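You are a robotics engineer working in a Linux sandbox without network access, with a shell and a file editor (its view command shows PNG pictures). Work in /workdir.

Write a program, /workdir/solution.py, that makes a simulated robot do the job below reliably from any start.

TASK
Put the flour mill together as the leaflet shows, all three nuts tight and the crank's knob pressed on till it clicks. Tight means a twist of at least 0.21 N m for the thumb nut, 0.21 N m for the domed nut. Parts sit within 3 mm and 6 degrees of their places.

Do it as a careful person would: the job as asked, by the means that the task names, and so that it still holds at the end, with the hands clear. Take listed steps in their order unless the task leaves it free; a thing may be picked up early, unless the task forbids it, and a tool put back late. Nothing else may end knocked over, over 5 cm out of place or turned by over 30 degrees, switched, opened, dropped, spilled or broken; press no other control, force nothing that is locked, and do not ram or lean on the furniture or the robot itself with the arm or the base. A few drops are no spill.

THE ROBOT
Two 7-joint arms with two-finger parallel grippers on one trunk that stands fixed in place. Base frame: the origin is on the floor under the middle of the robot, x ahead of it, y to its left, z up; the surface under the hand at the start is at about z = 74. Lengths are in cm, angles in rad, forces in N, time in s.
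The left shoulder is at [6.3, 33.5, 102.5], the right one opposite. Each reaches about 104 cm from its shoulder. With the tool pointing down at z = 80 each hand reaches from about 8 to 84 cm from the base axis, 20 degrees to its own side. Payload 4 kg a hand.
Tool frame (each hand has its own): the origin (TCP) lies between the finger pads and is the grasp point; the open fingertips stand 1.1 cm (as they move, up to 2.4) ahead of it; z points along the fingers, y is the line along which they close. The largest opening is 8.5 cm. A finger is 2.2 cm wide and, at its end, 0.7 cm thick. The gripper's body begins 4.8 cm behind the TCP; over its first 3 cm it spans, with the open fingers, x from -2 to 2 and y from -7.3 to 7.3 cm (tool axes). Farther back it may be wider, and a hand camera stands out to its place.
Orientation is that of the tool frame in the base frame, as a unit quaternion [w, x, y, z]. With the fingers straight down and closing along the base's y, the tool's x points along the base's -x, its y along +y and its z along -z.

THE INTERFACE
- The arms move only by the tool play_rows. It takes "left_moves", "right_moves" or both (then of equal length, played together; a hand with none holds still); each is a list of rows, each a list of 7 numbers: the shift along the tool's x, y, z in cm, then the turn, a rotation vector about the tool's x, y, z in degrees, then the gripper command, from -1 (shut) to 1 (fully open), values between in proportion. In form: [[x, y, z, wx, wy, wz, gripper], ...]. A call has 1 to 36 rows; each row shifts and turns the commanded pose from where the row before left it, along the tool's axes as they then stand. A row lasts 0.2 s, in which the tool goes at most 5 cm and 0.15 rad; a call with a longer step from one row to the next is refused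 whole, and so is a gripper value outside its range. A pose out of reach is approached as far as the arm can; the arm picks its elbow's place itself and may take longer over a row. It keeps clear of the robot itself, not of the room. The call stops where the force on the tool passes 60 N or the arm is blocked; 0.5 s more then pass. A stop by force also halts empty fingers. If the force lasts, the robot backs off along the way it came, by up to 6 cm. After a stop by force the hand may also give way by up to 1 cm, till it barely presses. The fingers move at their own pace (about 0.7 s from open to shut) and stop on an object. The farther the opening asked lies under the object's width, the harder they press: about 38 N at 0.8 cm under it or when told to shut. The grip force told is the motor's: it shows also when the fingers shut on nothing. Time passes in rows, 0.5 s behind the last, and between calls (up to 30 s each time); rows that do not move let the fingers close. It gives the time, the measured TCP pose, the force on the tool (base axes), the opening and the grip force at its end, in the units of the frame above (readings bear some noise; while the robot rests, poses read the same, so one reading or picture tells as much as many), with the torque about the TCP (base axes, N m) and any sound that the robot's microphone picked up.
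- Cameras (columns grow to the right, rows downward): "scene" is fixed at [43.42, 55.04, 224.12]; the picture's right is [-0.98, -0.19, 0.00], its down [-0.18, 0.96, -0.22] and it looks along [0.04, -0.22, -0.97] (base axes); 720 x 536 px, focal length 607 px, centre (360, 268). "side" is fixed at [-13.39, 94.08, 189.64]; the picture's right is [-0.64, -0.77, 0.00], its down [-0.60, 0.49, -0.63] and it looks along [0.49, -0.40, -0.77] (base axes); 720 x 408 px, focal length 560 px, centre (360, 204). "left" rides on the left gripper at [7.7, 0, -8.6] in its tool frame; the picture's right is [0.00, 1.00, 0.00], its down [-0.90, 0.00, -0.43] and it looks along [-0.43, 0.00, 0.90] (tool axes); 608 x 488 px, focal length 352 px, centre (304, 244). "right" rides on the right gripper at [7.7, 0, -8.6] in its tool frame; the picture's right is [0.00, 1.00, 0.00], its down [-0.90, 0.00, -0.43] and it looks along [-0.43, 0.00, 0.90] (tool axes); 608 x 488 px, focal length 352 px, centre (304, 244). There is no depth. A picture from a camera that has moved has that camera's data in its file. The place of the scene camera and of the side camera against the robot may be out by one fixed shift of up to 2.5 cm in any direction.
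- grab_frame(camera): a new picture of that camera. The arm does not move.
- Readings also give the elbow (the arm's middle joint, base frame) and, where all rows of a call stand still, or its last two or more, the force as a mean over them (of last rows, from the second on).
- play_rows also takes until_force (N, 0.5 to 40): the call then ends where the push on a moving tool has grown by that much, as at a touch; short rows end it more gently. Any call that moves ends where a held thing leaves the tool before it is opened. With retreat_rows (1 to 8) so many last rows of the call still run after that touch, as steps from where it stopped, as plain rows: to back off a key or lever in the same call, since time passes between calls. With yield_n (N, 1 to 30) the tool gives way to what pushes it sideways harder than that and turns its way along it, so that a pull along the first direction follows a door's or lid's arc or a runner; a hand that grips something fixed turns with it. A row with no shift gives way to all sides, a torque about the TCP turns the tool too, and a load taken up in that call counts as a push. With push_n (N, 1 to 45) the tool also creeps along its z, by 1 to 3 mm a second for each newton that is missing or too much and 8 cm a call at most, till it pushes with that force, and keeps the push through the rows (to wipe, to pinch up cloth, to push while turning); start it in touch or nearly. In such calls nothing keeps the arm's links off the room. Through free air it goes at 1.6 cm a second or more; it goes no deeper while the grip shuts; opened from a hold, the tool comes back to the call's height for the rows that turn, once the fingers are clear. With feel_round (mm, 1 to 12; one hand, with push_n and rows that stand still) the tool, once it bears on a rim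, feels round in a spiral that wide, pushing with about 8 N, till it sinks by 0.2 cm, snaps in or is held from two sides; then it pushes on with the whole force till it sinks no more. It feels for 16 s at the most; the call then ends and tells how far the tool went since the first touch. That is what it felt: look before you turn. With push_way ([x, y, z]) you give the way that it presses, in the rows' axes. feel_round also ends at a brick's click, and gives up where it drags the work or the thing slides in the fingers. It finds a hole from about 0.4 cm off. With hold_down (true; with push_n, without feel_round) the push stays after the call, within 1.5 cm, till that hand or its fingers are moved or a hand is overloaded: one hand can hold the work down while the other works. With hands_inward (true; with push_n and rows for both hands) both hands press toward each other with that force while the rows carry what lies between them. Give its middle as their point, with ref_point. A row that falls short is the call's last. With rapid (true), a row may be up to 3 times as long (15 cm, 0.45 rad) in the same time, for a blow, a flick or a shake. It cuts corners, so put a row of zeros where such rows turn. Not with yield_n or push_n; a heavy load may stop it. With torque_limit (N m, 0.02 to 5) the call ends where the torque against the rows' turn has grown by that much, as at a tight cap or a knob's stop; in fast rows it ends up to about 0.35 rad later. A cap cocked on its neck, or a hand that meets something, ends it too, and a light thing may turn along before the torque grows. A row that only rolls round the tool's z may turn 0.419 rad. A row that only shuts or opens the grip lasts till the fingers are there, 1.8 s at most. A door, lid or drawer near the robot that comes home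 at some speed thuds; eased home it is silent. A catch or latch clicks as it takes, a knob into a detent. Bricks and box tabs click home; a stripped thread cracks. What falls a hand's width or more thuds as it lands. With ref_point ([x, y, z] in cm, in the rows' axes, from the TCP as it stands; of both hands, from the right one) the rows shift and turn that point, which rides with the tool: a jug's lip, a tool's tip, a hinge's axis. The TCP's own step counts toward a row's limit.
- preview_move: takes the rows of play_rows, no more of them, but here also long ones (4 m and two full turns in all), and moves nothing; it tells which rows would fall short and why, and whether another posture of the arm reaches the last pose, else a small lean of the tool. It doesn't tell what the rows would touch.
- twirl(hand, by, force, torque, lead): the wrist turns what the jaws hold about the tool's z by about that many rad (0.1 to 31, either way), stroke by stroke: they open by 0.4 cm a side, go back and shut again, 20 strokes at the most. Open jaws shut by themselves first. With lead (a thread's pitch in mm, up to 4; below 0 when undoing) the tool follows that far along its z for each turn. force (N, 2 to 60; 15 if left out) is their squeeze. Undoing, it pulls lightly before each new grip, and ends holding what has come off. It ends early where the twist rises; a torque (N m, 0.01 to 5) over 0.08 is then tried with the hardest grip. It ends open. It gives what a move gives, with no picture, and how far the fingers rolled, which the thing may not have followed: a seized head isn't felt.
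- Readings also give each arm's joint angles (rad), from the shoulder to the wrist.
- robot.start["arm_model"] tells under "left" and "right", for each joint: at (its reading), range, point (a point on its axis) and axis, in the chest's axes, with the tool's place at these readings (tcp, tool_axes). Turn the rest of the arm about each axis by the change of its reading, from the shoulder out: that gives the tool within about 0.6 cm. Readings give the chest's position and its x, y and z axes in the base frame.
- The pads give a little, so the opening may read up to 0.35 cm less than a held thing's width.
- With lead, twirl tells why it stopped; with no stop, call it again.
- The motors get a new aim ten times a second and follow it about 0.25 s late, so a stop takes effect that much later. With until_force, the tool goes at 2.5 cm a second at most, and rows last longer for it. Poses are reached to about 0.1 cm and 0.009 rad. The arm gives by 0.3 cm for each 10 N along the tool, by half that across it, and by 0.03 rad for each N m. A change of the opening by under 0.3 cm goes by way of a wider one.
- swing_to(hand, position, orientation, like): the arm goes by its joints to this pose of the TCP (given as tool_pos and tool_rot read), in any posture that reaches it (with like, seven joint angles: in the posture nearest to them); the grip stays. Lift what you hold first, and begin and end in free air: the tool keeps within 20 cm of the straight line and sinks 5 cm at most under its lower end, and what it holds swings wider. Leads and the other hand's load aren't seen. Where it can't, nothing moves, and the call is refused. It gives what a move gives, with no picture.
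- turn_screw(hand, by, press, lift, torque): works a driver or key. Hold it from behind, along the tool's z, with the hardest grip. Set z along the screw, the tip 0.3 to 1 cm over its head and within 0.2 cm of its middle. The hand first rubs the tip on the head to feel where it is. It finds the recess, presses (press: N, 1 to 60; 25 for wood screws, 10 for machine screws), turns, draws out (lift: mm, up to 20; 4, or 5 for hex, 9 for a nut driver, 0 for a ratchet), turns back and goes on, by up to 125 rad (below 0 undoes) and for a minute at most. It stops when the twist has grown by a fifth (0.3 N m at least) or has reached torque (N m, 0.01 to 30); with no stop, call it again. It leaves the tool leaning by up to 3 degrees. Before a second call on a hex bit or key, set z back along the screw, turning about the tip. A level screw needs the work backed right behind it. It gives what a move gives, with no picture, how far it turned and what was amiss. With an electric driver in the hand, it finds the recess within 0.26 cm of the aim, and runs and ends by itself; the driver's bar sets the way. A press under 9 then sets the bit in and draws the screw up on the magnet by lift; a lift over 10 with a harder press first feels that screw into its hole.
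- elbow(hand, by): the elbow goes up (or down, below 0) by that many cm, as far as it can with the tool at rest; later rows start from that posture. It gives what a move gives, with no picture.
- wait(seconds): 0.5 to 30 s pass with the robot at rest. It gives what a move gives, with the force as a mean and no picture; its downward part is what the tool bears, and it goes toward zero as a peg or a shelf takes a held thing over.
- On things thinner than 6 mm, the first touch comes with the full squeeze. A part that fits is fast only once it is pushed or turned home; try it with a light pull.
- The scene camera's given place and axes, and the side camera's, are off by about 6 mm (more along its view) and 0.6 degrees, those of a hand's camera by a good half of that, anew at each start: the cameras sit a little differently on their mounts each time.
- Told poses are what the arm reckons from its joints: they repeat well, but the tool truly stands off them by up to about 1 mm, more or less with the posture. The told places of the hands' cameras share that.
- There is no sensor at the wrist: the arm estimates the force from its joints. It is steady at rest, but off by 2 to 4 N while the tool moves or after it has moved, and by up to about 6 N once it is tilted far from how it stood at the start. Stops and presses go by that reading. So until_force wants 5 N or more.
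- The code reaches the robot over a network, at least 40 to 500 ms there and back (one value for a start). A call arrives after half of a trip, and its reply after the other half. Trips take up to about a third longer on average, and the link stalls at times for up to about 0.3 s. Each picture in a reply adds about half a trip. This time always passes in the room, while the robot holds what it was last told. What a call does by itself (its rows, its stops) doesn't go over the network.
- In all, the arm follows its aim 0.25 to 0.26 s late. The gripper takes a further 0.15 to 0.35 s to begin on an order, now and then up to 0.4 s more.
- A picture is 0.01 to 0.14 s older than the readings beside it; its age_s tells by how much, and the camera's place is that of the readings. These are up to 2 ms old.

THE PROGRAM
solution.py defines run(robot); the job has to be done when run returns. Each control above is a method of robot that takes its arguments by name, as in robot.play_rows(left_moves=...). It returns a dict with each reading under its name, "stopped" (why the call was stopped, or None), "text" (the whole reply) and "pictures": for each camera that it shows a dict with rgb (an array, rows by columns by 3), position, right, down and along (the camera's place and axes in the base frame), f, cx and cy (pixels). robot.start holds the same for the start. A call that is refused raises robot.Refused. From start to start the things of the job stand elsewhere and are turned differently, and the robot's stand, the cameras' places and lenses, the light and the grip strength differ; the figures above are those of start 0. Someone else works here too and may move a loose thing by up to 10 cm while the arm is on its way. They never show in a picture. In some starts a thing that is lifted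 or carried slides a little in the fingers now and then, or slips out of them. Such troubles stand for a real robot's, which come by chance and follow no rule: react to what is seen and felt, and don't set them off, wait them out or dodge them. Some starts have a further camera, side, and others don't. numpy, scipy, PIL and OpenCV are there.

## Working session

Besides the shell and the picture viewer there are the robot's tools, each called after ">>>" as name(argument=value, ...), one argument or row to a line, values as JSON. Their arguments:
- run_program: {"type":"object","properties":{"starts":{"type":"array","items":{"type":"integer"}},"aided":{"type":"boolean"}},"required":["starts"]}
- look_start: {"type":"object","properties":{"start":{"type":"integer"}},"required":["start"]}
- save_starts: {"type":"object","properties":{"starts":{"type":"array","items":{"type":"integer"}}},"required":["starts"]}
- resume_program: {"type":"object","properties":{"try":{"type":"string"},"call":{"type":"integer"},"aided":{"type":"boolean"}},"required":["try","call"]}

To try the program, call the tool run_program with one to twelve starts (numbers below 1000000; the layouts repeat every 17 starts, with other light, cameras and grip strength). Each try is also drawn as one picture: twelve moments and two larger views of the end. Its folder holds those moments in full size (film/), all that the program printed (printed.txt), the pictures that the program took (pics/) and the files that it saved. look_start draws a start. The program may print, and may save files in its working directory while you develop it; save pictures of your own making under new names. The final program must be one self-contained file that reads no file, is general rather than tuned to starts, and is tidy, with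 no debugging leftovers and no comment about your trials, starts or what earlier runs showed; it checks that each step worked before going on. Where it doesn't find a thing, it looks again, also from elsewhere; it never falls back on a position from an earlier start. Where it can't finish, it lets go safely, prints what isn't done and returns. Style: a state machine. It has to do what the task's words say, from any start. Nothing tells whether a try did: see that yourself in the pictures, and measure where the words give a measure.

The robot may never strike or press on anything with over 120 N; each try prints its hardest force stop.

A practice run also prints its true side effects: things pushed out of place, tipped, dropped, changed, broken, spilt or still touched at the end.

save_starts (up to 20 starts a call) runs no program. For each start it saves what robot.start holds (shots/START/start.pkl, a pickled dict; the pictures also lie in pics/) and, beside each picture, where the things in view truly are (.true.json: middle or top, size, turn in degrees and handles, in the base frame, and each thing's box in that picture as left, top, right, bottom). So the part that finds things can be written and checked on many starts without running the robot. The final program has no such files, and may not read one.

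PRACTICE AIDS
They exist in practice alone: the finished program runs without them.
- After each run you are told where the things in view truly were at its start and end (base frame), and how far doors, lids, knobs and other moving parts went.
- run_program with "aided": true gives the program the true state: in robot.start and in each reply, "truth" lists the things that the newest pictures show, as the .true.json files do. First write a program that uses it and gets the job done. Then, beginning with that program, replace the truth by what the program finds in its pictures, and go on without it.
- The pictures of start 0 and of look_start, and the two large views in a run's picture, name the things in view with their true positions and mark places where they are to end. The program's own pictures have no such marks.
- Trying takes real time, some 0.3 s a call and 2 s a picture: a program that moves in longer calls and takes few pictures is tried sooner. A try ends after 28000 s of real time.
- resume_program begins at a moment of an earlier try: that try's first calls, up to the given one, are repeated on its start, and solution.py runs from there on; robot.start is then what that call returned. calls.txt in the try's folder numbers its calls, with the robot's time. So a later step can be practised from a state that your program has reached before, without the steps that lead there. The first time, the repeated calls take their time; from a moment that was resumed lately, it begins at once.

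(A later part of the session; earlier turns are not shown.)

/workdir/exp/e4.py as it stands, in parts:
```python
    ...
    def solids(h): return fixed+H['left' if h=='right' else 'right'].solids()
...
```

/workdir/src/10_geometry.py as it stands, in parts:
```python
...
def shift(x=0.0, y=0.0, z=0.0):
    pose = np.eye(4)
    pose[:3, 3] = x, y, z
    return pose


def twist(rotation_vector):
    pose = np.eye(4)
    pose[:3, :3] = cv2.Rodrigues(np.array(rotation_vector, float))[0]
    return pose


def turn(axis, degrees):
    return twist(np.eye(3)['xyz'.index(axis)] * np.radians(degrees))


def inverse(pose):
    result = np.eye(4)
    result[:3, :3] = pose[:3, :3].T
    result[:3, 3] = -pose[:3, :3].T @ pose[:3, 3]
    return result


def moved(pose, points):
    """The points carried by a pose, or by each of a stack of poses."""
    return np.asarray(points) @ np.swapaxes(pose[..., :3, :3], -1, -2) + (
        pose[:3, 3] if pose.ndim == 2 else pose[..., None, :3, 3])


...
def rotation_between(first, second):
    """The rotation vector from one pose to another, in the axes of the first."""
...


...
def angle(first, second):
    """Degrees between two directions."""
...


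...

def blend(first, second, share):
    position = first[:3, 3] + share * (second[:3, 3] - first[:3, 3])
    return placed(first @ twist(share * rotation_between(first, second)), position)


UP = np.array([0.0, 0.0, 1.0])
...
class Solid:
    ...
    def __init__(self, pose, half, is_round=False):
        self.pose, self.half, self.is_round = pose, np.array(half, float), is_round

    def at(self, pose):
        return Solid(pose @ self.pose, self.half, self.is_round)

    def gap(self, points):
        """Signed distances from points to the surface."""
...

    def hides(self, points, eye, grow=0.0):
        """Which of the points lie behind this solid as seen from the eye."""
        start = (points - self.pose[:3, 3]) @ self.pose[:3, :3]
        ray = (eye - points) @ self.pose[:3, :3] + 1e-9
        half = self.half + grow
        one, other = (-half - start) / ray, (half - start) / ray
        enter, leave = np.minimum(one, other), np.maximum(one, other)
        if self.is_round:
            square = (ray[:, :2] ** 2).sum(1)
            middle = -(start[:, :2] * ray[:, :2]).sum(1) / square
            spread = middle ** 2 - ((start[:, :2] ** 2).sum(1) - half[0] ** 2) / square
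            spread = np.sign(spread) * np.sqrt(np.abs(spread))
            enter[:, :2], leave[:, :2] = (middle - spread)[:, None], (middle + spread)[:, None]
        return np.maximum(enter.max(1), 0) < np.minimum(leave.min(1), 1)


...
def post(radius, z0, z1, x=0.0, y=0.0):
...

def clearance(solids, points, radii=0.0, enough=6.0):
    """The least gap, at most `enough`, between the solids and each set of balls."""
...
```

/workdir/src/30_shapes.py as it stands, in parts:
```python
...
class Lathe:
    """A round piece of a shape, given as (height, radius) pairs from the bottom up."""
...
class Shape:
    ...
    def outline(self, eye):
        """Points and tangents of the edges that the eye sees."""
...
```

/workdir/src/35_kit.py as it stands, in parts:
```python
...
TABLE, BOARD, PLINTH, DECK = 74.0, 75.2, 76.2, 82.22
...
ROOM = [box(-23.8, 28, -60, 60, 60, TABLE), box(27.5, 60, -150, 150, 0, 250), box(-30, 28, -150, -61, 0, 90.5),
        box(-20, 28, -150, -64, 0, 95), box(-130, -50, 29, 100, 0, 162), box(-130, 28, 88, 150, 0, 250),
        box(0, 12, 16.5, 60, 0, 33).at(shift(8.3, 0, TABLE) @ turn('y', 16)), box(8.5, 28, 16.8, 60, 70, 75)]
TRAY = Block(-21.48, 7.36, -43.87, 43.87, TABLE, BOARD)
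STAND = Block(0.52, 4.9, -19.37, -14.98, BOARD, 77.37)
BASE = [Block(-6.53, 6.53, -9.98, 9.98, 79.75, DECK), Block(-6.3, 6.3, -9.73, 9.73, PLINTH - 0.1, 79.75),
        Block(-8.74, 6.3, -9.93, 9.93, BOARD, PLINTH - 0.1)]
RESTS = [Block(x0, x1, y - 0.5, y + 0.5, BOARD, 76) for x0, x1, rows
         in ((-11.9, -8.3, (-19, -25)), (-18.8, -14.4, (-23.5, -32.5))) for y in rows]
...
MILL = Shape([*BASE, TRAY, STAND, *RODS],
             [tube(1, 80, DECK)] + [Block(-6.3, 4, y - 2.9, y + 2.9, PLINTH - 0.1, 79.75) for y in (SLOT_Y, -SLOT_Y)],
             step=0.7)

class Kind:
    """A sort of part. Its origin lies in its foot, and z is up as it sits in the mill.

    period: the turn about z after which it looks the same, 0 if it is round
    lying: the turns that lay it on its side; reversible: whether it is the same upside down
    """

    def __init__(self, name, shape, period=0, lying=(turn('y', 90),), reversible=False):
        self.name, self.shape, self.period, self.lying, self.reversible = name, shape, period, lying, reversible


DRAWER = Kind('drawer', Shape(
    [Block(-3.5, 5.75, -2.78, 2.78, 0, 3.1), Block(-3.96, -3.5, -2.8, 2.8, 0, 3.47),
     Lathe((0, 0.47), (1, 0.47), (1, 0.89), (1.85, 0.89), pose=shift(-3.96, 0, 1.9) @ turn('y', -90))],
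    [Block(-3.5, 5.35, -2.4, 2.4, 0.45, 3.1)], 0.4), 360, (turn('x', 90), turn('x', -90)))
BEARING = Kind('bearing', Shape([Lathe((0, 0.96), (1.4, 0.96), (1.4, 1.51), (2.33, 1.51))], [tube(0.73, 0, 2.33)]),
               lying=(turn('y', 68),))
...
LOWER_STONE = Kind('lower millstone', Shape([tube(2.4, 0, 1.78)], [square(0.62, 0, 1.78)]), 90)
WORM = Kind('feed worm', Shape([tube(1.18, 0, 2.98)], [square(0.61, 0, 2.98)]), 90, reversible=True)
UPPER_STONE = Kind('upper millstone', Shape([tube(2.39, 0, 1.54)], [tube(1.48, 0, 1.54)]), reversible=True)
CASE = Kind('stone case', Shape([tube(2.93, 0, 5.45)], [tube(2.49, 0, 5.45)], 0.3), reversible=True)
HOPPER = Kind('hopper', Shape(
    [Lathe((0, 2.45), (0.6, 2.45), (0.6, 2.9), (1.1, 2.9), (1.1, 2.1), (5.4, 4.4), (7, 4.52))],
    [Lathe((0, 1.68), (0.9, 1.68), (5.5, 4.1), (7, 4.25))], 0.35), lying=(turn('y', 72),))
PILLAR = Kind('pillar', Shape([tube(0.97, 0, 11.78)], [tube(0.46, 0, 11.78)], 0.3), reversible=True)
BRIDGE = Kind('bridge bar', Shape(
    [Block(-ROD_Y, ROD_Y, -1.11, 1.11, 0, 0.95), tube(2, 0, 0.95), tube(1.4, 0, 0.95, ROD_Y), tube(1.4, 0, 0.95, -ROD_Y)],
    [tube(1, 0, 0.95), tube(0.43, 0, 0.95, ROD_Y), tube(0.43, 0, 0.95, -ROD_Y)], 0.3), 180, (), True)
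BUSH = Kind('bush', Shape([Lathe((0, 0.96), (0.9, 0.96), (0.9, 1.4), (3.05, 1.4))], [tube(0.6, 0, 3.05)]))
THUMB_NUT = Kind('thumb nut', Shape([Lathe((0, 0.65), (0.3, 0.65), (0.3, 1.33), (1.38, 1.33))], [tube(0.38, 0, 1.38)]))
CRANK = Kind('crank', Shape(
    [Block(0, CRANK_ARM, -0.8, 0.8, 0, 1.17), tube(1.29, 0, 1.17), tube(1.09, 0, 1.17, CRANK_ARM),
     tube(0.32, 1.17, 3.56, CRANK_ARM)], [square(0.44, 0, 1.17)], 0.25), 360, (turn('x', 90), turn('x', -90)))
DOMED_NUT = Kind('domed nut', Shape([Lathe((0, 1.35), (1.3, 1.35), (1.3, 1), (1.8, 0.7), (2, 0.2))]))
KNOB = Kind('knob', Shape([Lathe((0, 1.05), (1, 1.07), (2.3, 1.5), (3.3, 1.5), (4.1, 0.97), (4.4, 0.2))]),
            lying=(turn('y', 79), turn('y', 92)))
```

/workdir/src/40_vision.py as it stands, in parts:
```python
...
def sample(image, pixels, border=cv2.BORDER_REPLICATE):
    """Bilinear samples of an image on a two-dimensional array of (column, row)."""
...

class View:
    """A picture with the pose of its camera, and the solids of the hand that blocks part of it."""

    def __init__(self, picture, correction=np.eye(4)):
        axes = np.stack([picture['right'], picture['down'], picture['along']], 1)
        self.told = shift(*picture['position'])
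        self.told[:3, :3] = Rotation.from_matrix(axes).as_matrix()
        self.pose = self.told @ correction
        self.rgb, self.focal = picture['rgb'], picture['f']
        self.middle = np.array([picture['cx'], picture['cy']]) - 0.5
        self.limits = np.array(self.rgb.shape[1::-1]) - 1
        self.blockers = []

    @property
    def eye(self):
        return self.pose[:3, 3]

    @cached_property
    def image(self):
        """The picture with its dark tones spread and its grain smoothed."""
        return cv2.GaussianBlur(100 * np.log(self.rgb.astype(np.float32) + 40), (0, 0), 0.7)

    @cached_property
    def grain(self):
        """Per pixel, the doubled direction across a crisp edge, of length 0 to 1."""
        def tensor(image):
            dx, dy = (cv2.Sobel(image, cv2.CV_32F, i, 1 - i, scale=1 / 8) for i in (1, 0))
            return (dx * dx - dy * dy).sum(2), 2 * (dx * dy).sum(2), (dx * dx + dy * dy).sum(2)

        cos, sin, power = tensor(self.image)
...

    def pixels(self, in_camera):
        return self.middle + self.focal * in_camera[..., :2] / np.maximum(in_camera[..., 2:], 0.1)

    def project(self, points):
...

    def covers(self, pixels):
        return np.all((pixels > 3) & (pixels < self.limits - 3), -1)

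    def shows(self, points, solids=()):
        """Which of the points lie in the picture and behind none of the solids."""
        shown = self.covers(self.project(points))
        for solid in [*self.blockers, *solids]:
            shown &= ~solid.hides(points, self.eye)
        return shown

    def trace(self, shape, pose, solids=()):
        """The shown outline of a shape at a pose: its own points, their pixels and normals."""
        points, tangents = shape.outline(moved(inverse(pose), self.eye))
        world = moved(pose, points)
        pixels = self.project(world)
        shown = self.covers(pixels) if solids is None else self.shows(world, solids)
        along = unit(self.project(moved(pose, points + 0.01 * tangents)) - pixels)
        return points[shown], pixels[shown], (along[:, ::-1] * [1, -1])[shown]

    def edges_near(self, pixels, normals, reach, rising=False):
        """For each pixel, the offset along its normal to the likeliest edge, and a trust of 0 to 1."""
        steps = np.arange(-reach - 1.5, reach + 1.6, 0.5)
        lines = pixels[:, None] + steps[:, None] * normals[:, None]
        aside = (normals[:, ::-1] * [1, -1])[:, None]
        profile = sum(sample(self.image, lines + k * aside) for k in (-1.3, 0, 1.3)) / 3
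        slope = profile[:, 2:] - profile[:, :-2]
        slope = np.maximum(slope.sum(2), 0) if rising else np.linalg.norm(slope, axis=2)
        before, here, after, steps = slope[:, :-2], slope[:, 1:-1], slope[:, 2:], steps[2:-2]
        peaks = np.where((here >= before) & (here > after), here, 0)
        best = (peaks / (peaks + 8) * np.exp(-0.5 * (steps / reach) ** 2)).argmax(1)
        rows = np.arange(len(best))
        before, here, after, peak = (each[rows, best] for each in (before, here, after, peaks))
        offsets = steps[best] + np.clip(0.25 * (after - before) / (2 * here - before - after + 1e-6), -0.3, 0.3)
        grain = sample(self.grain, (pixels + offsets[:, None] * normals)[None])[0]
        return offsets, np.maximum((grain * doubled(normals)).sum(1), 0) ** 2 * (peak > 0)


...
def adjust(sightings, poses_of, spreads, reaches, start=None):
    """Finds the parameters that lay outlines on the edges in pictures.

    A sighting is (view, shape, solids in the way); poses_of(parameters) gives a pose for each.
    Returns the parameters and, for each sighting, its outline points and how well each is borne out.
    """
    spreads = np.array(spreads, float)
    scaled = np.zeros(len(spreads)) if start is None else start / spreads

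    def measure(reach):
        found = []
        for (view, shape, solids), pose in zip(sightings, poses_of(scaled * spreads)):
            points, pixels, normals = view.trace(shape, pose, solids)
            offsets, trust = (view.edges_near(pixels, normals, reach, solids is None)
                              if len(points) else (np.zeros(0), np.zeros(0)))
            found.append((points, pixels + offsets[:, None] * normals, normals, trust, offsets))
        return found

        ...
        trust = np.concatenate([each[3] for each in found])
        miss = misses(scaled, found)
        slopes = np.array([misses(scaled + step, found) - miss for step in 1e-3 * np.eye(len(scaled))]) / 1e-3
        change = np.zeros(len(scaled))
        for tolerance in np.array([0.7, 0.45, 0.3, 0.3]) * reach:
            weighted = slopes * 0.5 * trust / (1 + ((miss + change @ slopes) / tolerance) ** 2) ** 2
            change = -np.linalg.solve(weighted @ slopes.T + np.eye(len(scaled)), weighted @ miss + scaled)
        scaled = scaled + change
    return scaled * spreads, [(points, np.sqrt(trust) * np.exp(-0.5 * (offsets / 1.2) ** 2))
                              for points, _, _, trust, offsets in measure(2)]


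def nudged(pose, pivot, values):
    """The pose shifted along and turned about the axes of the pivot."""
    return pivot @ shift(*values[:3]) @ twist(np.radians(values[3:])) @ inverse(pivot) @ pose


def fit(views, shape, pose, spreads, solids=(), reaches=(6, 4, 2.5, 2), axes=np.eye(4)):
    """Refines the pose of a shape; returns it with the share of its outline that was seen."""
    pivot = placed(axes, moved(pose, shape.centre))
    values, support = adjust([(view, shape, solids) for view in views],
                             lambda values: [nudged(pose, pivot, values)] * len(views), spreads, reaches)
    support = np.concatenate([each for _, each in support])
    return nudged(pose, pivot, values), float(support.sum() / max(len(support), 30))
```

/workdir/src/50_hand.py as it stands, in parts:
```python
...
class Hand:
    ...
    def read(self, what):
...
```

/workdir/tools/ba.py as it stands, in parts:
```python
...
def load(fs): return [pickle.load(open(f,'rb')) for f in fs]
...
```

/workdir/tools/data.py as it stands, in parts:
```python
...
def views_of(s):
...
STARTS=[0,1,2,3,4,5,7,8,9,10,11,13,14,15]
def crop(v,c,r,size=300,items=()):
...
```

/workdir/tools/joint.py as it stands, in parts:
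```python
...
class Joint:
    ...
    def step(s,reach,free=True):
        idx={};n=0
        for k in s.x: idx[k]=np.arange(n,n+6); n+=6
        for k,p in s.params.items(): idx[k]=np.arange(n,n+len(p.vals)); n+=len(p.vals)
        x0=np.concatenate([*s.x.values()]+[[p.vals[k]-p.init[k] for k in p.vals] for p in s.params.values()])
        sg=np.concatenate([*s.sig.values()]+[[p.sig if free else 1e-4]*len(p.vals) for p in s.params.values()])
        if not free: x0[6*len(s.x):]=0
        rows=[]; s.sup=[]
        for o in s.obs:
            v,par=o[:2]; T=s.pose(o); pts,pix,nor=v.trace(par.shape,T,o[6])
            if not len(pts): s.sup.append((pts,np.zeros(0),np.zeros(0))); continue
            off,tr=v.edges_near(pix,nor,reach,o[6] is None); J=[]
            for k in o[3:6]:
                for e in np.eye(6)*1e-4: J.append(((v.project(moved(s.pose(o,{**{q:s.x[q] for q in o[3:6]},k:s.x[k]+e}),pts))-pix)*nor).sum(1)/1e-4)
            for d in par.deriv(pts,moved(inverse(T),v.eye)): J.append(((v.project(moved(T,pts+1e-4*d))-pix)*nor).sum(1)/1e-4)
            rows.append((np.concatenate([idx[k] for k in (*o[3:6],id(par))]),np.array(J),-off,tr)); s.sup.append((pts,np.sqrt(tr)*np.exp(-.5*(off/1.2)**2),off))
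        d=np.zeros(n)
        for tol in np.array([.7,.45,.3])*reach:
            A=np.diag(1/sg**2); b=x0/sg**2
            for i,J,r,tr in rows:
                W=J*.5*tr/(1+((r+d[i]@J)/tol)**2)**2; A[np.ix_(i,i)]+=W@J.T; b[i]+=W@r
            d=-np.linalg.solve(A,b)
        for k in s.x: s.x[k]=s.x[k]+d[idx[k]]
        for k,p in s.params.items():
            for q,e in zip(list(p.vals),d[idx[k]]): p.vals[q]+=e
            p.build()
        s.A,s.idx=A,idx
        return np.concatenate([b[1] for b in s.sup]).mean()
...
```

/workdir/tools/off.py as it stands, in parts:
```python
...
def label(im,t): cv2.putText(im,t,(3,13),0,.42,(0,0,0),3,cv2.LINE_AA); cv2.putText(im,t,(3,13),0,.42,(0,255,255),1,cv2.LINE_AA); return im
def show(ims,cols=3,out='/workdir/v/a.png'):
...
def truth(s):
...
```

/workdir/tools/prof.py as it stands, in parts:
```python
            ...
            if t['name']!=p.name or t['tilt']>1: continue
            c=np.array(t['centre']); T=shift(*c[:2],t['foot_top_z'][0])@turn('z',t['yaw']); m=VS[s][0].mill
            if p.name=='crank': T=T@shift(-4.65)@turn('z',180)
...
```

View /workdir/v/a.png

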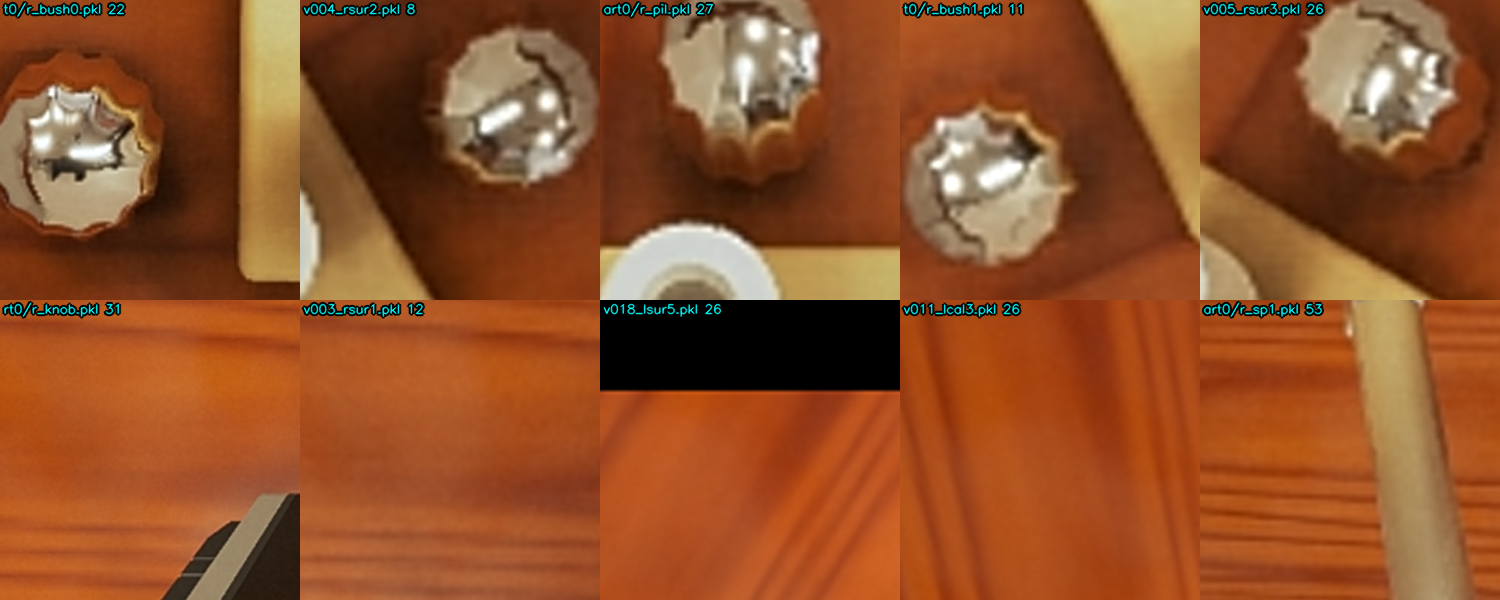

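```bash
cd /workdir && python3 - <<'E'
s=open('src/40_vision.py').read()
a=s.index('    @cached_property\n    def grain'); b=s.index('    def pixels(self')
s=s[:a]+'''    @cached_property
    def grain(self):
        return grain_of(self.image)

'''+s[b:]
s=s.replace('''class View:''','''def grain_of(image):
    """Per pixel, the doubled direction across a crisp edge, of length 0 to 1."""
    def tensor(tones):
        dx, dy = (cv2.Sobel(tones, cv2.CV_32F, i, 1 - i, scale=1 / 8) for i in (1, 0))
        return (dx * dx - dy * dy).sum(2), 2 * (dx * dy).sum(2), (dx * dx + dy * dy).sum(2)

    cos, sin, power = tensor(image)
    crisp = np.maximum(np.sqrt(power) - 0.8 * np.sqrt(tensor(cv2.GaussianBlur(image, (0, 0), 3.5))[2]), 0) ** 2
    weight = crisp / (crisp + 1.0) / (power + 1e-6)
    return np.dstack([cos * weight, sin * weight]).astype(np.float32)


class View:''')
s=s.replace("shown = self.covers(pixels) if solids is None else self.shows(world, solids)","shown = self.shows(world, solids)")
s=s.replace(", reach, rising=False)",", reach)").replace('''        slope = profile[:, 2:] - profile[:, :-2]
        slope = np.maximum(slope.sum(2), 0) if rising else np.linalg.norm(slope, axis=2)
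''','''        slope = np.linalg.norm(profile[:, 2:] - profile[:, :-2], axis=2)
''').replace('''            offsets, trust = (view.edges_near(pixels, normals, reach, solids is None)
                              if len(points) else (np.zeros(0), np.zeros(0)))
''','''            offsets, trust = view.edges_near(pixels, normals, reach) if len(points) else np.zeros((2, 0))
''')
open('src/40_vision.py','w').write(s)
s=open('tools/joint.py').read().replace(",reach,o[6] is None)",",reach)"); open('tools/joint.py','w').write(s)
s=open('src/35_kit.py').read().replace("Lathe((0, 1.35), (1.3, 1.35), (1.3, 1), (1.8, 0.7), (2, 0.2))","Lathe((0, 1.33), (1.6, 1.33), (2.2, 0.01))"); open('src/35_kit.py','w').write(s)
E
cat > src/45_finder.py <<'E'


# ---------------------------------------------------------------- finding loose parts

class Finder:
    """Tries every way in which a part can rest on the table against the edges in a set of views."""

    STEP, SCALE, LEVEL = 0.35, 9.0, 76.0
    CORNER, EXTENT = np.array([-34.0, -70.0]), np.array([72.0, 140.0])

    def __init__(self, views, mill, solids):
        self.views, self.mill = views, mill
        grid = self.grid(self.STEP)
        self.columns, spots = grid.shape[1], grid.reshape(-1, 3)
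        self.ground = spots[:, 2] = ground_level(spots)
        self.index = np.flatnonzero((np.abs(spots[:, 0] - 1.5) < 24.5) & (np.abs(spots[:, 1]) < 59))
        self.spots = spots[self.index].astype(np.float32)
        self.eyes = moved(inverse(mill), [view.eye for view in views]).astype(np.float32)
        above = moved(mill, self.spots + 1.5 * UP)
        slants = np.linalg.norm(self.spots[:, None, :2] - self.eyes[:, :2], axis=2) / (self.eyes[:, 2] - self.LEVEL)
        for slant, view in zip(slants.T, views):
            near = np.flatnonzero(slant < 1.2)
            slant[near] += 2 * ~view.shows(above[near], solids, margin=15)
        self.choice = np.argsort(slants, 1)[:, :4]
        self.valid = np.take_along_axis(slants, self.choice, 1) < 1.2
        self.charts = np.array([self.chart(view) for view in views])

    def grid(self, step):
        x, y = np.meshgrid(*(np.arange(0, length, step) for length in self.EXTENT), indexing='ij')
        return np.dstack([x, y, 0 * x]) + [*self.CORNER, self.LEVEL]

    def chart(self, view):
        """The view redrawn from straight above: how strong an edge is nearby, for each of eight directions."""
        plane = moved(self.mill, np.c_[self.CORNER + [[0, 0], [1, 0], [0, 1]], [self.LEVEL] * 3])
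        origin, x, y = (plane - view.eye) @ view.pose[:3, :3]
        lens = np.c_[view.focal * np.eye(3)[:, :2], [*view.middle, 1]]
        warp = lens @ np.c_[(y - origin) / self.SCALE, (x - origin) / self.SCALE, origin]
        size = tuple(int(length * self.SCALE) for length in self.EXTENT[::-1])
        grain = grain_of(cv2.warpPerspective(view.image, warp, size, borderMode=cv2.BORDER_REPLICATE,
                                             flags=cv2.INTER_LINEAR | cv2.WARP_INVERSE_MAP))
        layers = []
        for double in np.arange(8) * np.pi / 4:
            strength = np.maximum(grain @ np.float32([np.cos(double), np.sin(double)]), 0) ** 2
            layers.append(cv2.blur(cv2.dilate((255 * strength).astype(np.uint8), np.ones((3, 3))), (3, 3)))
        return np.dstack(layers)

    def agreement(self, rows, heights, points, directions, count):
        """How well an outline at some of the spots agrees with their steepest views."""
        choice, valid = self.choice[rows, :count], self.valid[rows, :count]
        eyes = self.eyes[choice][:, :, None]
        stretch = (eyes[..., 2] - self.LEVEL) / np.maximum(eyes[..., 2] - (heights[:, None, None] + points[:, 2]), 1)
        cell = choice[:, :, None]
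        for axis in (0, 1):
            place = (self.spots[rows, axis, None, None] + points[:, axis] - eyes[..., axis]) * stretch
            place = (place + (eyes[..., axis] - float(self.CORNER[axis]))) * self.SCALE + 0.5
            size = self.charts.shape[1 + axis]
            cell = cell * size + np.clip(place, 0, size - 1).astype(int)
        strength = self.charts.ravel()[cell * 8 + directions].mean(2) / 255
        return (strength * valid).sum(1) / (valid.sum(1) + 0.25)

    def attitudes(self, kind, odd):
        """Attitudes of the part, each with its tilt over an edge of the tray and the spots where it may occur."""
        def spins(period):
            count = 1 + int(np.radians(period) * kind.shape.size / 1.4)
            return [turn('z', period * each / count) for each in range(count)]

        level, everywhere = np.eye(4), np.ones(len(self.spots), bool)
        if not odd:
            return [(spin, level, everywhere) for spin in spins(kind.period)]
        found = [(spin @ side, level, everywhere) for side in kind.lying
                 for spin in spins(180 if kind.reversible else 360)]
        if not kind.reversible:
            found += [(spin @ turn('x', 180), level, everywhere) for spin in spins(kind.period)]
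        for axis, sign in itertools.product((0, 1), (1, -1)):
            beyond = sign * (self.spots[:, axis] - (TRAY.high if sign > 0 else TRAY.low)[axis])
            near = (beyond > -1.5) & (beyond < 5) & (TRAY.solids[0].gap(self.spots) < 5)
            for tilt in np.radians([7, 14, 22, 30]):
                tip = twist(tilt * sign * np.cross(UP, np.eye(3)[axis]))
                found += [(spin, tip, near) for spin in spins(kind.period)]
        return found

    def guesses(self, kind, odd, taken, count):
        """The likeliest poses for a part that stands upright or, if odd, lies or leans; none lie in taken solids."""
        free = self.valid[:, 0].copy()
        free[free] = clearance(taken, moved(self.mill, self.spots[free] + UP)[:, None]) > 0.6
        shape, found = kind.shape, []
        for attitude, tip, allowed in self.attitudes(kind, odd):
            rows = np.flatnonzero(free & allowed)
            if not len(rows):
                continue
            pose = tip @ attitude @ shift(*-shape.centre)
            levels = moved(attitude, shape.points)[:, 2]
            feet = moved(pose, thinned(shape.points[levels < levels.min() + 0.1], 30))
            heights = np.zeros(len(rows), np.float32)
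            for cell, foot in zip(np.round(feet[:, :2] / self.STEP).astype(int) @ [self.columns, 1], feet):
                np.maximum(heights, self.ground[self.index[rows] + cell] - foot[2], heights)
            points, tangents = (thinned(each, 60) for each in shape.outline(moved(inverse(pose), [2, 1, 60])))
            points, tangents = moved(pose, points).astype(np.float32), tangents @ pose[:3, :3].T
            directions = np.round(np.arctan2(-tangents[:, 1], tangents[:, 0]) * 8 / np.pi).astype(int) % 8
            for few, views, kept in ((12, 1, 4000), (30, 2, 400), (60, 4, 30)):
                scores = self.agreement(rows, heights, thinned(points, few), thinned(directions, few), views)
                best = np.argsort(-scores)[:kept]
                rows, heights, scores = rows[best], heights[best], scores[best]
            found += [(score, np.r_[spot[:2], height], pose)
                      for score, spot, height in zip(scores, self.spots[rows], heights)]
        chosen = []
        for _, centre, pose in sorted(found, key=lambda each: -each[0]):
            rivals = [other for middle, other in chosen if np.linalg.norm(middle - centre) < 1.5]
            if len(rivals) < 2 and all(np.linalg.norm(rotation_between(other, pose)) > 0.45 for other in rivals):
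                chosen.append((centre, pose))
                if len(chosen) == count:
                    break
        return [self.mill @ shift(*centre) @ pose for centre, pose in chosen]

    def examine(self, kind, guess, solids):
        """Fits a part near a guess; returns its pose, the share of its outline that shows, and the views used."""
        row = np.abs(self.spots - moved(inverse(self.mill) @ guess, kind.shape.centre))[:, :2].sum(1).argmin()
        views = [self.views[each] for each in self.choice[row][self.valid[row]]]
        return *fit(views, kind.shape, guess, (0.3, 0.3, 0.1, 3, 3, 10), solids, (4, 3, 2)), views
E
python3 - <<'E'
s=open('/workdir/src/40_vision.py').read()
s=s.replace('''    def covers(self, pixels):
        return np.all((pixels > 3) & (pixels < self.limits - 3), -1)

    def shows(self, points, solids=()):
        """Which of the points lie in the picture and behind none of the solids."""
        shown = self.covers(self.project(points))
        for solid in [*self.blockers, *solids]:
            shown &= ~solid.hides(points, self.eye)
        return shown
''','''    def shows(self, points, solids=(), margin=3):
        """Which of the points lie in the picture and behind none of the solids."""
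        pixels = self.project(points)
        shown = np.all((pixels > margin) & (pixels < self.limits - margin), -1)
        if shown.any():
            middle = points.mean(0)
            ray, spread = self.eye - middle, np.linalg.norm(points - middle, axis=1).max()
            for solid in [*self.blockers, *solids]:
                offset = solid.pose[:3, 3] - middle
                aside = offset - min(max(offset @ ray / (ray @ ray), 0), 1) * ray
                if aside @ aside < (spread + solid.bulk) ** 2:
                    shown &= ~solid.hides(points, self.eye)
        return shown
''')
open('/workdir/src/40_vision.py','w').write(s)
s=open('/workdir/src/10_geometry.py').read()
s=s.replace('''np.array(half, float), is_round
''','''np.array(half, float), is_round
        self.bulk = float(np.linalg.norm(half))
''').replace('''def hides(self, points, eye, grow=0.0):''','''def hides(self, points, eye):''').replace("half = self.half + grow","half = self.half")
s=s.replace('''def blend(''','''def thinned(values, count):
    return values[np.linspace(0, len(values), min(count, len(values)), False).astype(int)]


def blend(''')
open('/workdir/src/10_geometry.py','w').write(s)
s=open('/workdir/src/35_kit.py').read()
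s=s.replace('''

class Kind:''','''

def ground_level(points):
    """The height of what a loose part would rest on, at points in the mill's frame."""
    level = np.full(len(points), TABLE, np.float32)
    for block in (TRAY, *RESTS, STAND, BASE[2], BASE[0]):
        level[np.all((points[:, :2] > block.low[:2]) & (points[:, :2] < block.high[:2]), 1)] = block.high[2]
    return level


class Kind:''')
open('/workdir/src/35_kit.py','w').write(s)
E
cat > tools/find1.py <<'E'
from data import *
import time
KN={'flour drawer':DRAWER,'bronze bearing':BEARING,'lower millstone':LOWER_STONE,'feed worm':WORM,'upper millstone':UPPER_STONE,'stone case':CASE,'hopper':HOPPER,'black pillar':PILLAR,'bridge bar':BRIDGE,'white bush':BUSH,'thumb nut':THUMB_NUT,'crank':CRANK,'dn':DOMED_NUT,'kn':KNOB}
out={}
for s in map(int,sys.argv[1:]):
    V=[v for v in views_of(s) if '003' not in v.file[:9]]; mill=V[0].mill; sol=[q.at(mill) for q in MILL.solids[:2]+ROOM[6:7]]
    t0=time.time(); F=Finder(V,mill,sol); T=truth(s); tm=[time.time()-t0]; R=[]
    for n,k in KN.items():
        for odd in(0,1):
            t0=time.time(); G=F.guesses(k,odd,[],8 if k.shape.size<6.5 else 4); t1=time.time()
            for i,g in enumerate(G):
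                p,sup,W=F.examine(k,g,sol); c=moved(p,k.shape.centre)
                near=min(T,key=lambda t:np.linalg.norm(t['centre']-c))
                col=[sample(v.rgb,v.project(moved(p,k.shape.core))[None])[0] for v in W]
                R.append(dict(kind=n,odd=odd,rank=i,pose=p,sup=sup,c=c,near=near['name'],d=np.linalg.norm(near['centre']-c),ttilt=near['tilt'],tilt=angle(p[:3,2],UP),col=col,im=crop(W[0],c,k.shape.size*.55,150,[(k.shape,p,())])))
            tm+=[t1-t0]
    print(s,np.round(tm,1)); pickle.dump(R,open(f'v/find{s}.pkl','wb'))
E
time python3 tools/find1.py 0; cat > tools/find2.py <<'E'
from data import *
for s in sys.argv[1:]:
  R=pickle.load(open(f'v/find{s}.pkl','rb'))
  for n in dict.fromkeys(r['kind'] for r in R):
    print(n,'|',' '.join(f"{'*' if r['near']==n and r['d']<.6 else r['near'][:4] if r['d']<3 else ''}{'o' if r['odd'] else 'u'}{r['rank']}:{r['sup']:.2f}/{r['tilt']:.0f}" for r in sorted([r for r in R if r['kind']==n],key=lambda r:-r['sup'])[:6]))
E
python3 tools/find2.py 0
```

```text
0 [ 5.9  2.5 22.3  0.   0.8  0.3  2.5  0.2  1.2  0.   0.7  0.   0.9  0.   3.   0.   1.   1.9 12.9  0.   0.9  0.   0.7  2.1 19.3  0.   0.8  0.   1.7]
flour drawer | *u1:0.71/1 *u0:0.66/1 *o0:0.61/178 flouu3:0.57/1 flouu2:0.56/1 flouo1:0.49/178
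bronze bearing | *u0:0.81/1 *o0:0.49/176 whitu2:0.44/1 feedu1:0.39/0 feedo1:0.38/9 thumo7:0.37/22
lower millstone | *o0:0.77/29 o1:0.65/82 o3:0.65/98 uppeu0:0.62/1 uppeu1:0.60/1 *u3:0.41/1
feed worm | *u0:0.64/2 *o0:0.64/2 *u1:0.63/2 *o2:0.62/2 o5:0.49/92 o1:0.48/92
upper millstone | *u0:0.87/1 *o0:0.86/1 o2:0.52/91 o3:0.52/91 o1:0.52/91 whitu1:0.38/1
stone case | *u0:0.84/0 thumo1:0.58/92 thumo0:0.55/88 o2:0.52/91 thumu1:0.26/3 loweu3:0.22/1
hopper | *u0:0.82/0 o0:0.49/73 o1:0.45/71 o3:0.43/71 thumu1:0.25/2 o2:0.23/73
black pillar | *u1:0.94/0 *u0:0.93/0 o0:0.45/92 o3:0.44/90 o1:0.41/90 o2:0.39/90
bridge bar | *u0:0.76/2 o2:0.41/32 o0:0.36/8 u2:0.35/0 u3:0.35/3 u1:0.31/1
white bush | *u0:0.89/1 bronu1:0.57/1 feedu2:0.53/6 feedo4:0.47/6 brono1:0.46/178 feedo0:0.42/180
thumb nut | *u0:0.84/0 *u2:0.81/1 o5:0.63/97 o7:0.62/97 o6:0.60/96 u1:0.55/1
crank | *u0:0.69/1 o2:0.66/100 o1:0.54/91 *u1:0.48/2 o0:0.47/89 u2:0.43/3
dn | thumu1:0.81/1 thumo0:0.74/6 feedo3:0.71/179 thumu4:0.71/2 feedo2:0.65/6 u0:0.65/1
kn | bronu1:0.67/2 o1:0.62/79 brono0:0.56/178 whitu0:0.48/1 o5:0.42/93 o4:0.41/89
real	1m32.001s
user	1m22.483s
sys	0m0.978s
```

```bash
cd /workdir && python3 - <<'E'
s=open('src/40_vision.py').read()
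a=s.index('    return scaled * spreads, [(points'); b=s.index('def nudged')
s=s[:a]+'''    shares, counts = [], []
    for _, _, normals, trust, offsets in measure(2):
        borne = np.sqrt(trust) * np.exp(-0.5 * (offsets / 1.3) ** 2)
        ratio = np.linalg.solve(normals.T @ normals + 0.5 * np.eye(2), normals.T @ (borne[:, None] * normals))
        shares.append(np.sort(np.linalg.eigvals(ratio).real) @ [0.85, 0.15])
        counts.append(len(normals))
    return scaled * spreads, float(np.dot(shares, counts) / max(sum(counts), 20))


'''+s[b:]
s=s.replace("Returns the parameters and, for each sighting, its outline points and how well each is borne out.","Returns the parameters and the share of the outlines that is borne out, in their weaker direction.")
s=s.replace('''    support = np.concatenate([each for _, each in support])
    return nudged(pose, pivot, values), float(support.sum() / max(len(support), 30))''','''    return nudged(pose, pivot, values), support''')
open('src/40_vision.py','w').write(s)
s=open('tools/find1.py').read()
s=s.replace("            t0=time.time(); G=","            if odd and k.shape.size>12 and k.period and all(t['tilt']<3 for t in T if t['name']==n): continue\n            t0=time.time(); G=").replace("print(s,np.round(tm,1)); ","")
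s=s.replace("F.guesses(k,odd,[],8","F.guesses(k,odd,[post(min(t['size'][:2])/2,70,90,*t['centre'][:2]) for t in T] if n in('dn','kn') else [],8")
open('tools/find1.py','w').write(s)
E
export OMP_NUM_THREADS=1 OPENBLAS_NUM_THREADS=1; time (python3 tools/find1.py 0 1 2 3 4 5 7 & python3 tools/find1.py 8 9 10 11 13 14 15; wait)
cat > tools/find3.py <<'E'
from data import *
A={s:pickle.load(open(f'v/find{s}.pkl','rb')) for s in STARTS}
for n in dict.fromkeys(r['kind'] for r in A[0]):
    if n in('dn','kn'): continue
    t='';f=''
    for s in STARTS:
        for q in truth(s):
            if q['name']==n:
                g=[r['sup'] for r in A[s] if r['kind']==n and np.linalg.norm(r['c']-q['centre'])<.6 and abs(r['tilt']-q['tilt'])<10]; t+=f" {100*max(g,default=0):.0f}"+('t' if q['tilt']>3 else '')
        g=max([r for r in A[s] if r['kind']==n and r['d']>4],key=lambda r:r['sup'],default=dict(sup=0)); f+=f" {100*g['sup']:.0f}"
    print(n,t,'\n      false',f)
show([label(r['im'],f"{s} {r['sup']:.2f} {r['tilt']:.0f}") for n in('dn','kn') for s in STARTS for r in sorted([r for r in A[s] if r['kind']==n],key=lambda r:-r['sup'])[:3]],12)
E
python3 tools/find3.py
```

```text
flour drawer  64 66 74 74 75 74 57 65 74 71 74 72 63 67 69 68 69 66 74 74 66 68 80 73 70 60t 62 70 
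      false  0 0 0 0 0 0 0 0 0 0 0 0 34 0
bronze bearing  79 70 86 77 74 78 83 74 78 68 82 75 78 69 
      false  33 34 44 44 44 44 44 40 35 38 42 37 44 34
lower millstone  72t 0t 0t 87 81 0t 74t 0t 83 82 73 87 0t 0t 
      false  19 25 14 15 26 14 17 14 15 26 16 15 19 24
feed worm  63 70 61 66 62 73 60 65 77 70 63 62 63 66 
      false  40 35 36 50 32 38 33 49 46 54 65 68 34 52
upper millstone  86 90 88 88 0t 87 0t 90 74t 87 88 0t 89 88 
      false  28 29 17 30 31 30 32 28 18 32 20 21 29 30
stone case  82 86 85 80 81 84 83 82 84 79 83t 84 83 76t 
      false  0 21 31 37 61 29 26 16 35 23 0 26 44 34
hopper  79 84 78 76 85 82 79 72t 78 86 84 87 77 72 
      false  22 15 19 21 21 24 23 16 25 16 21 18 29 23
black pillar  89 88 80 84 86 91 90 92 90 91 90 92 86 87 85 85 83 88 89 91 87 91 0 93 87 89 89 87 
      false  27 31 35 41 49 25 40 50 28 27 27 31 30 30
bridge bar  76 76 79 67 83 83 66 76 73 79 83 81 81 76 
      false  16 17 17 16 18 18 20 16 18 16 19 19 20 16
white bush  87 84 0t 80 88 81 0t 0t 77 85 88 82 84 51t 
      false  28 45 49 53 56 59 54 46 36 48 62 44 47 37
thumb nut  81 78 76 66 84 83 84 73 77 70 85 80 80 78 80 79 81 78 0t 73 82 80 83 84 82 81 72 72 
      false  54 53 61 47 56 51 56 50 56 52 54 55 53 53
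crank  69 70 73 48t 37t 0 69 70 0 72 72 0t 0 0 
      false  15 15 15 17 19 16 18 18 17 16 18 20 19 17
real	4m49.907s
user	7m55.725s
sys	0m5.471s
```

View /workdir/v/a.png

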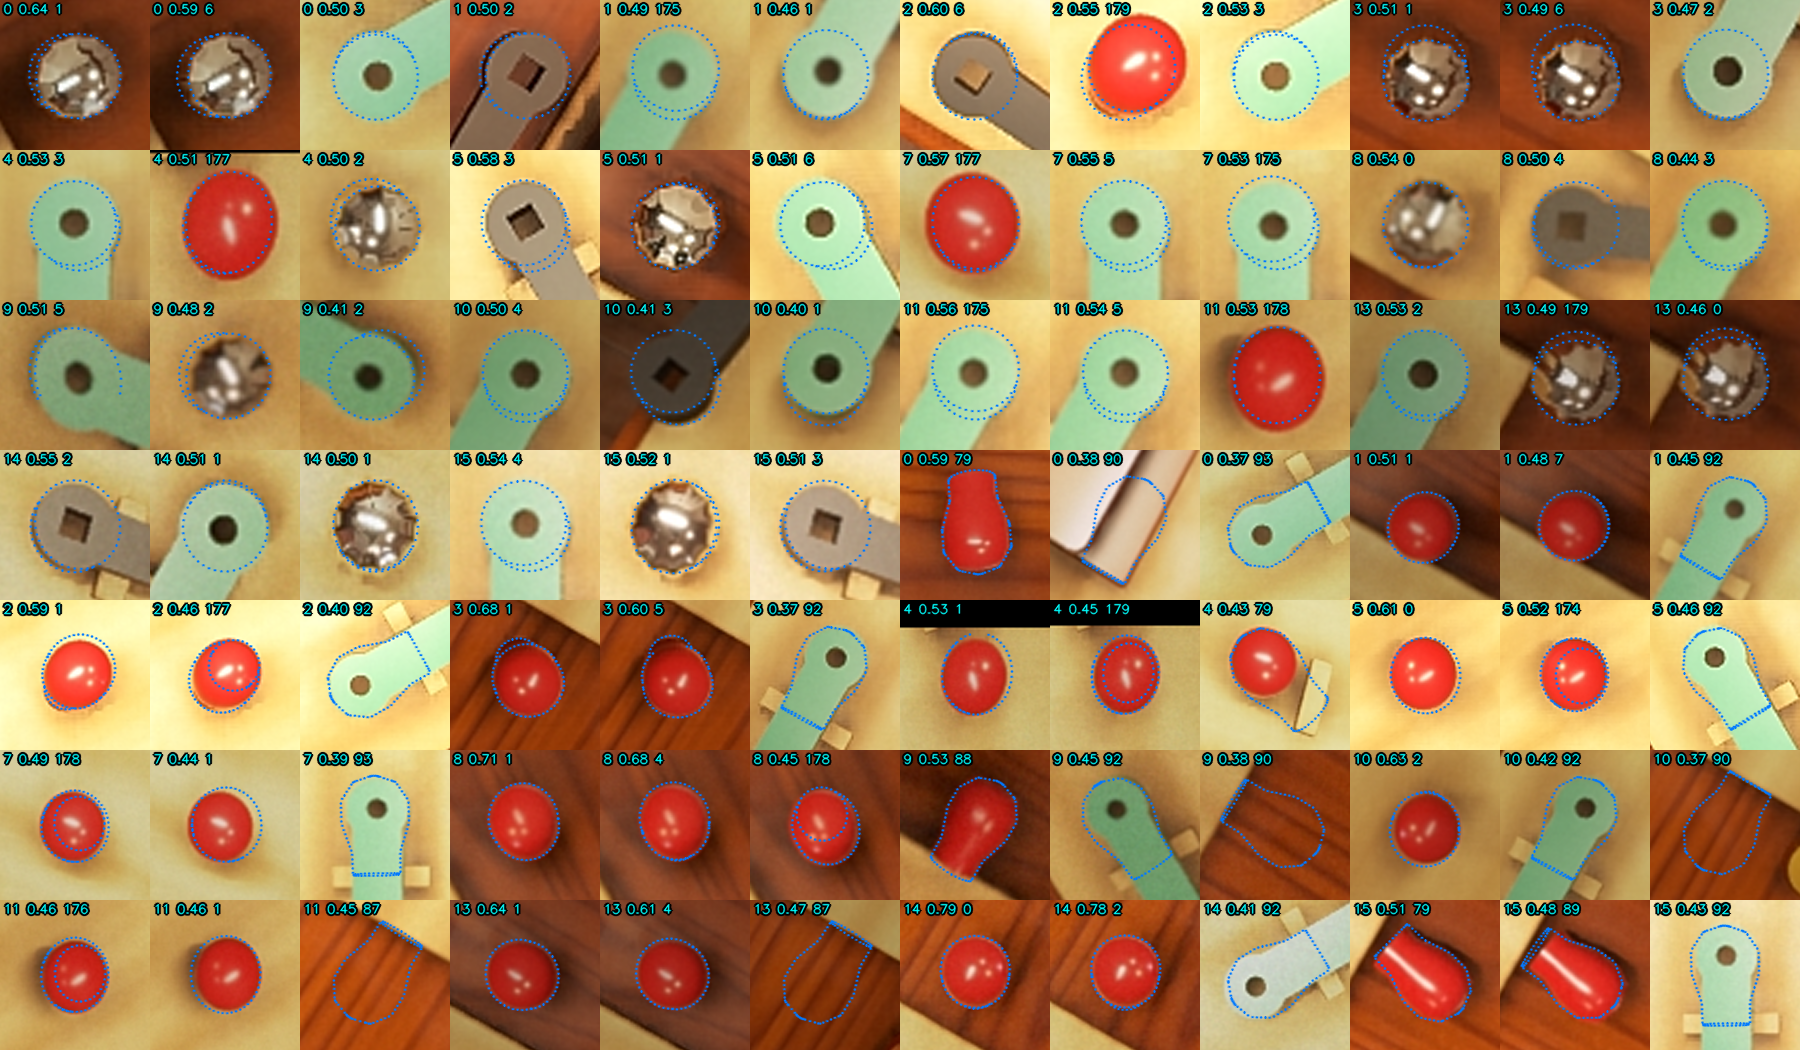

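```bash
cd /workdir && cat > tools/find4.py <<'E'
from data import *
A={s:pickle.load(open(f'v/find{s}.pkl','rb')) for s in STARTS}; ims=[]
for s in STARTS:
    for q in truth(s):
        n=q['name']; R=[r for r in A[s] if r['kind']==n]
        if not R: continue
        g=[r['sup'] for r in R if np.linalg.norm(r['c']-q['centre'])<.6 and abs(r['tilt']-q['tilt'])<10]
        if max(g,default=0)<.52:
            r=max(R,key=lambda r:r['sup']+(np.linalg.norm(r['c']-q['centre'])<3)); print(s,n,q['tilt'],round(r['tilt']),(r['c']-q['centre']).round(2),round(r['sup'],2),r['odd'],r['rank'])
            c=np.array(q['centre']); v=min([v for v in views_of(s) if v.shows(c[None])[0]],key=lambda v:angle(v.eye-c,UP))
            ims+=[label(r['im'],f'{s} {n}'),crop(v,c,max(q['size'])*.8,150)]
show(ims,10)
E
python3 tools/find4.py
```

```text
1 lower millstone 22 1 [0.07 0.04 0.34] 0.42 0 2
2 lower millstone 18 4 [-0.15 -0.02  0.45] 0.53 0 0
2 white bush 90 2 [-27.61  -1.65   1.36] 0.51 0 0
3 crank 16 6 [-0.18  0.1   0.45] 0.48 0 0
4 upper millstone 26 4 [-0.13  0.37  0.23] 0.4 0 0
4 crank 9 4 [-0.12  0.03  0.57] 0.37 0 3
5 lower millstone 19 4 [0.19 0.1  0.43] 0.47 0 0
5 crank 0 10 [31.97 32.66 -2.  ] 0.16 0 1
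7 upper millstone 17 4 [ 0.3  -0.01  0.46] 0.45 0 0
7 white bush 90 4 [-23.35  13.31   1.43] 0.54 0 0
8 lower millstone 18 3 [-0.24  0.05  0.47] 0.51 0 2
8 white bush 90 1 [ 5.66 17.54  0.23] 0.46 0 0
9 crank 0 1 [ 11.32 -16.65  -1.22] 0.17 0 3
10 thumb nut 90 1 [-0.41  0.12 -0.63] 0.29 0 7
13 upper millstone 19 3 [ 0.02 -0.06  0.44] 0.46 0 0
13 black pillar 0 0 [-0.02 -6.77 -0.02] 0.93 0 0
13 crank 90 8 [11.16 28.69  0.67] 0.2 0 0
14 lower millstone 24 2 [-0.   -0.09  0.29] 0.4 0 3
14 crank 0 5 [30.98 15.24 -1.98] 0.19 0 0
15 lower millstone 23 8 [-0.13 -0.06  0.25] 0.4 0 2
15 white bush 90 91 [0.   0.11 0.09] 0.51 1 4
15 crank 0 5 [ 28.7  -18.84  -2.03] 0.17 0 2
```

View /workdir/v/a.png

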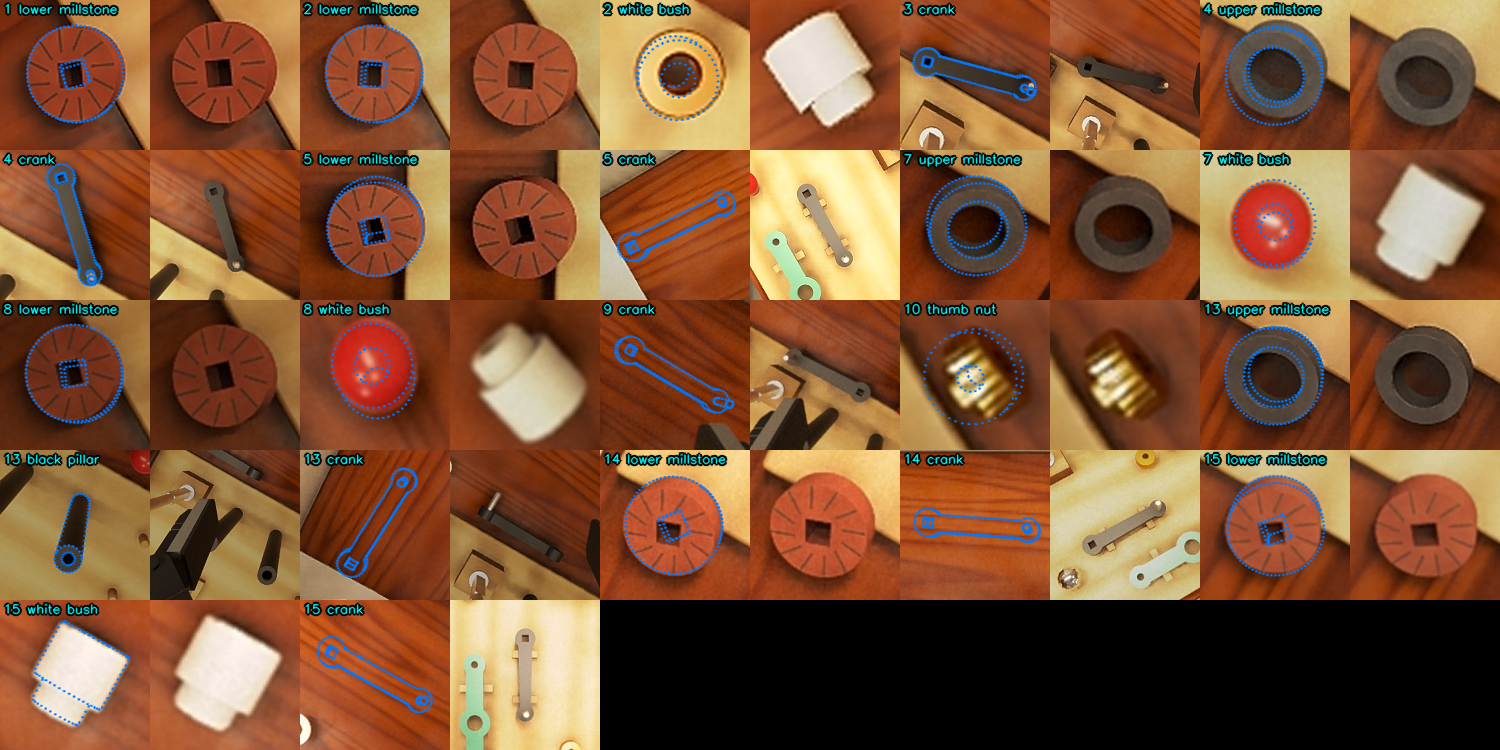

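```bash
cd /workdir && cat > tools/col.py <<'E'
from data import *
A={s:pickle.load(open(f'v/find{s}.pkl','rb')) for s in STARTS}; C={}
rg=np.random.default_rng(0)
for s in STARTS:
    for q in truth(s):
        R=[r for r in A[s] if r['kind']==q['name'] and np.linalg.norm(r['c']-q['centre'])<.8]
        if R: C.setdefault(q['name'],[]).extend(max(R,key=lambda r:r['sup'])['col'])
    C.setdefault('kn',[]).extend(max([r for r in A[s] if r['kind']=='kn'],key=lambda r:r['sup'])['col'])
    k={0:0,3:0,4:2,5:1,8:0,9:1,13:1,14:2,15:1}.get(s)
    if k is not None: C.setdefault('dn',[]).extend(sorted([r for r in A[s] if r['kind']=='dn'],key=lambda r:-r['sup'])[k]['col'])
    T=[post(max(t['size'][:2])/2+.3,70,t['foot_top_z'][1],*t['centre'][:2]) for t in truth(s)]
    for v in views_of(s)[:20]:
        for n,lo,hi in(('board',[-21,-43,75.2],[7,43,75.2]),('table',[8,-58,74],[26,15,74]),('table',[-21,45,74],[7,58,74])):
            P=moved(v.mill,rg.uniform(lo,hi,(120,3))); P=P[v.shows(P,T+[q.at(v.mill) for q in MILL.solids[:3]+ROOM[6:7]])&(np.linalg.norm(P-v.eye,axis=1)<48)]
            if len(P): C.setdefault(n,[]).append(sample(v.rgb,v.project(P)[None])[0])
pickle.dump(C,open('v/col.pkl','wb'))
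ims=[]
for n,c in C.items():
    c=np.vstack(c); h=cv2.cvtColor(c[None].astype(np.float32)/255,cv2.COLOR_RGB2HSV)[0]; H=(h[:,0]+30)%360-30
    im=np.full((400,300,3),235,np.uint8); im[...,0]=200
    X=np.interp(H,[-30,0,70,180,330],[0,20,230,285,299])
    for t in range(0,71,10): cv2.line(im,(20+3*t,0),(20+3*t,399),(150,150,150)); cv2.putText(im,str(t),(20+3*t,208),0,.3,(0,0,0))
    for t in range(0,400,40): cv2.line(im,(0,t),(299,t),(150,150,150))
    im[(199*(1-h[:,1])).astype(int),X.astype(int)]=c*.7; im[200+(199*(1-h[:,2])).astype(int),X.astype(int)]=c*.7
    ims.append(label(im,n))
show(ims,6)
E
python3 tools/col.py
```

```text
(no output)
```

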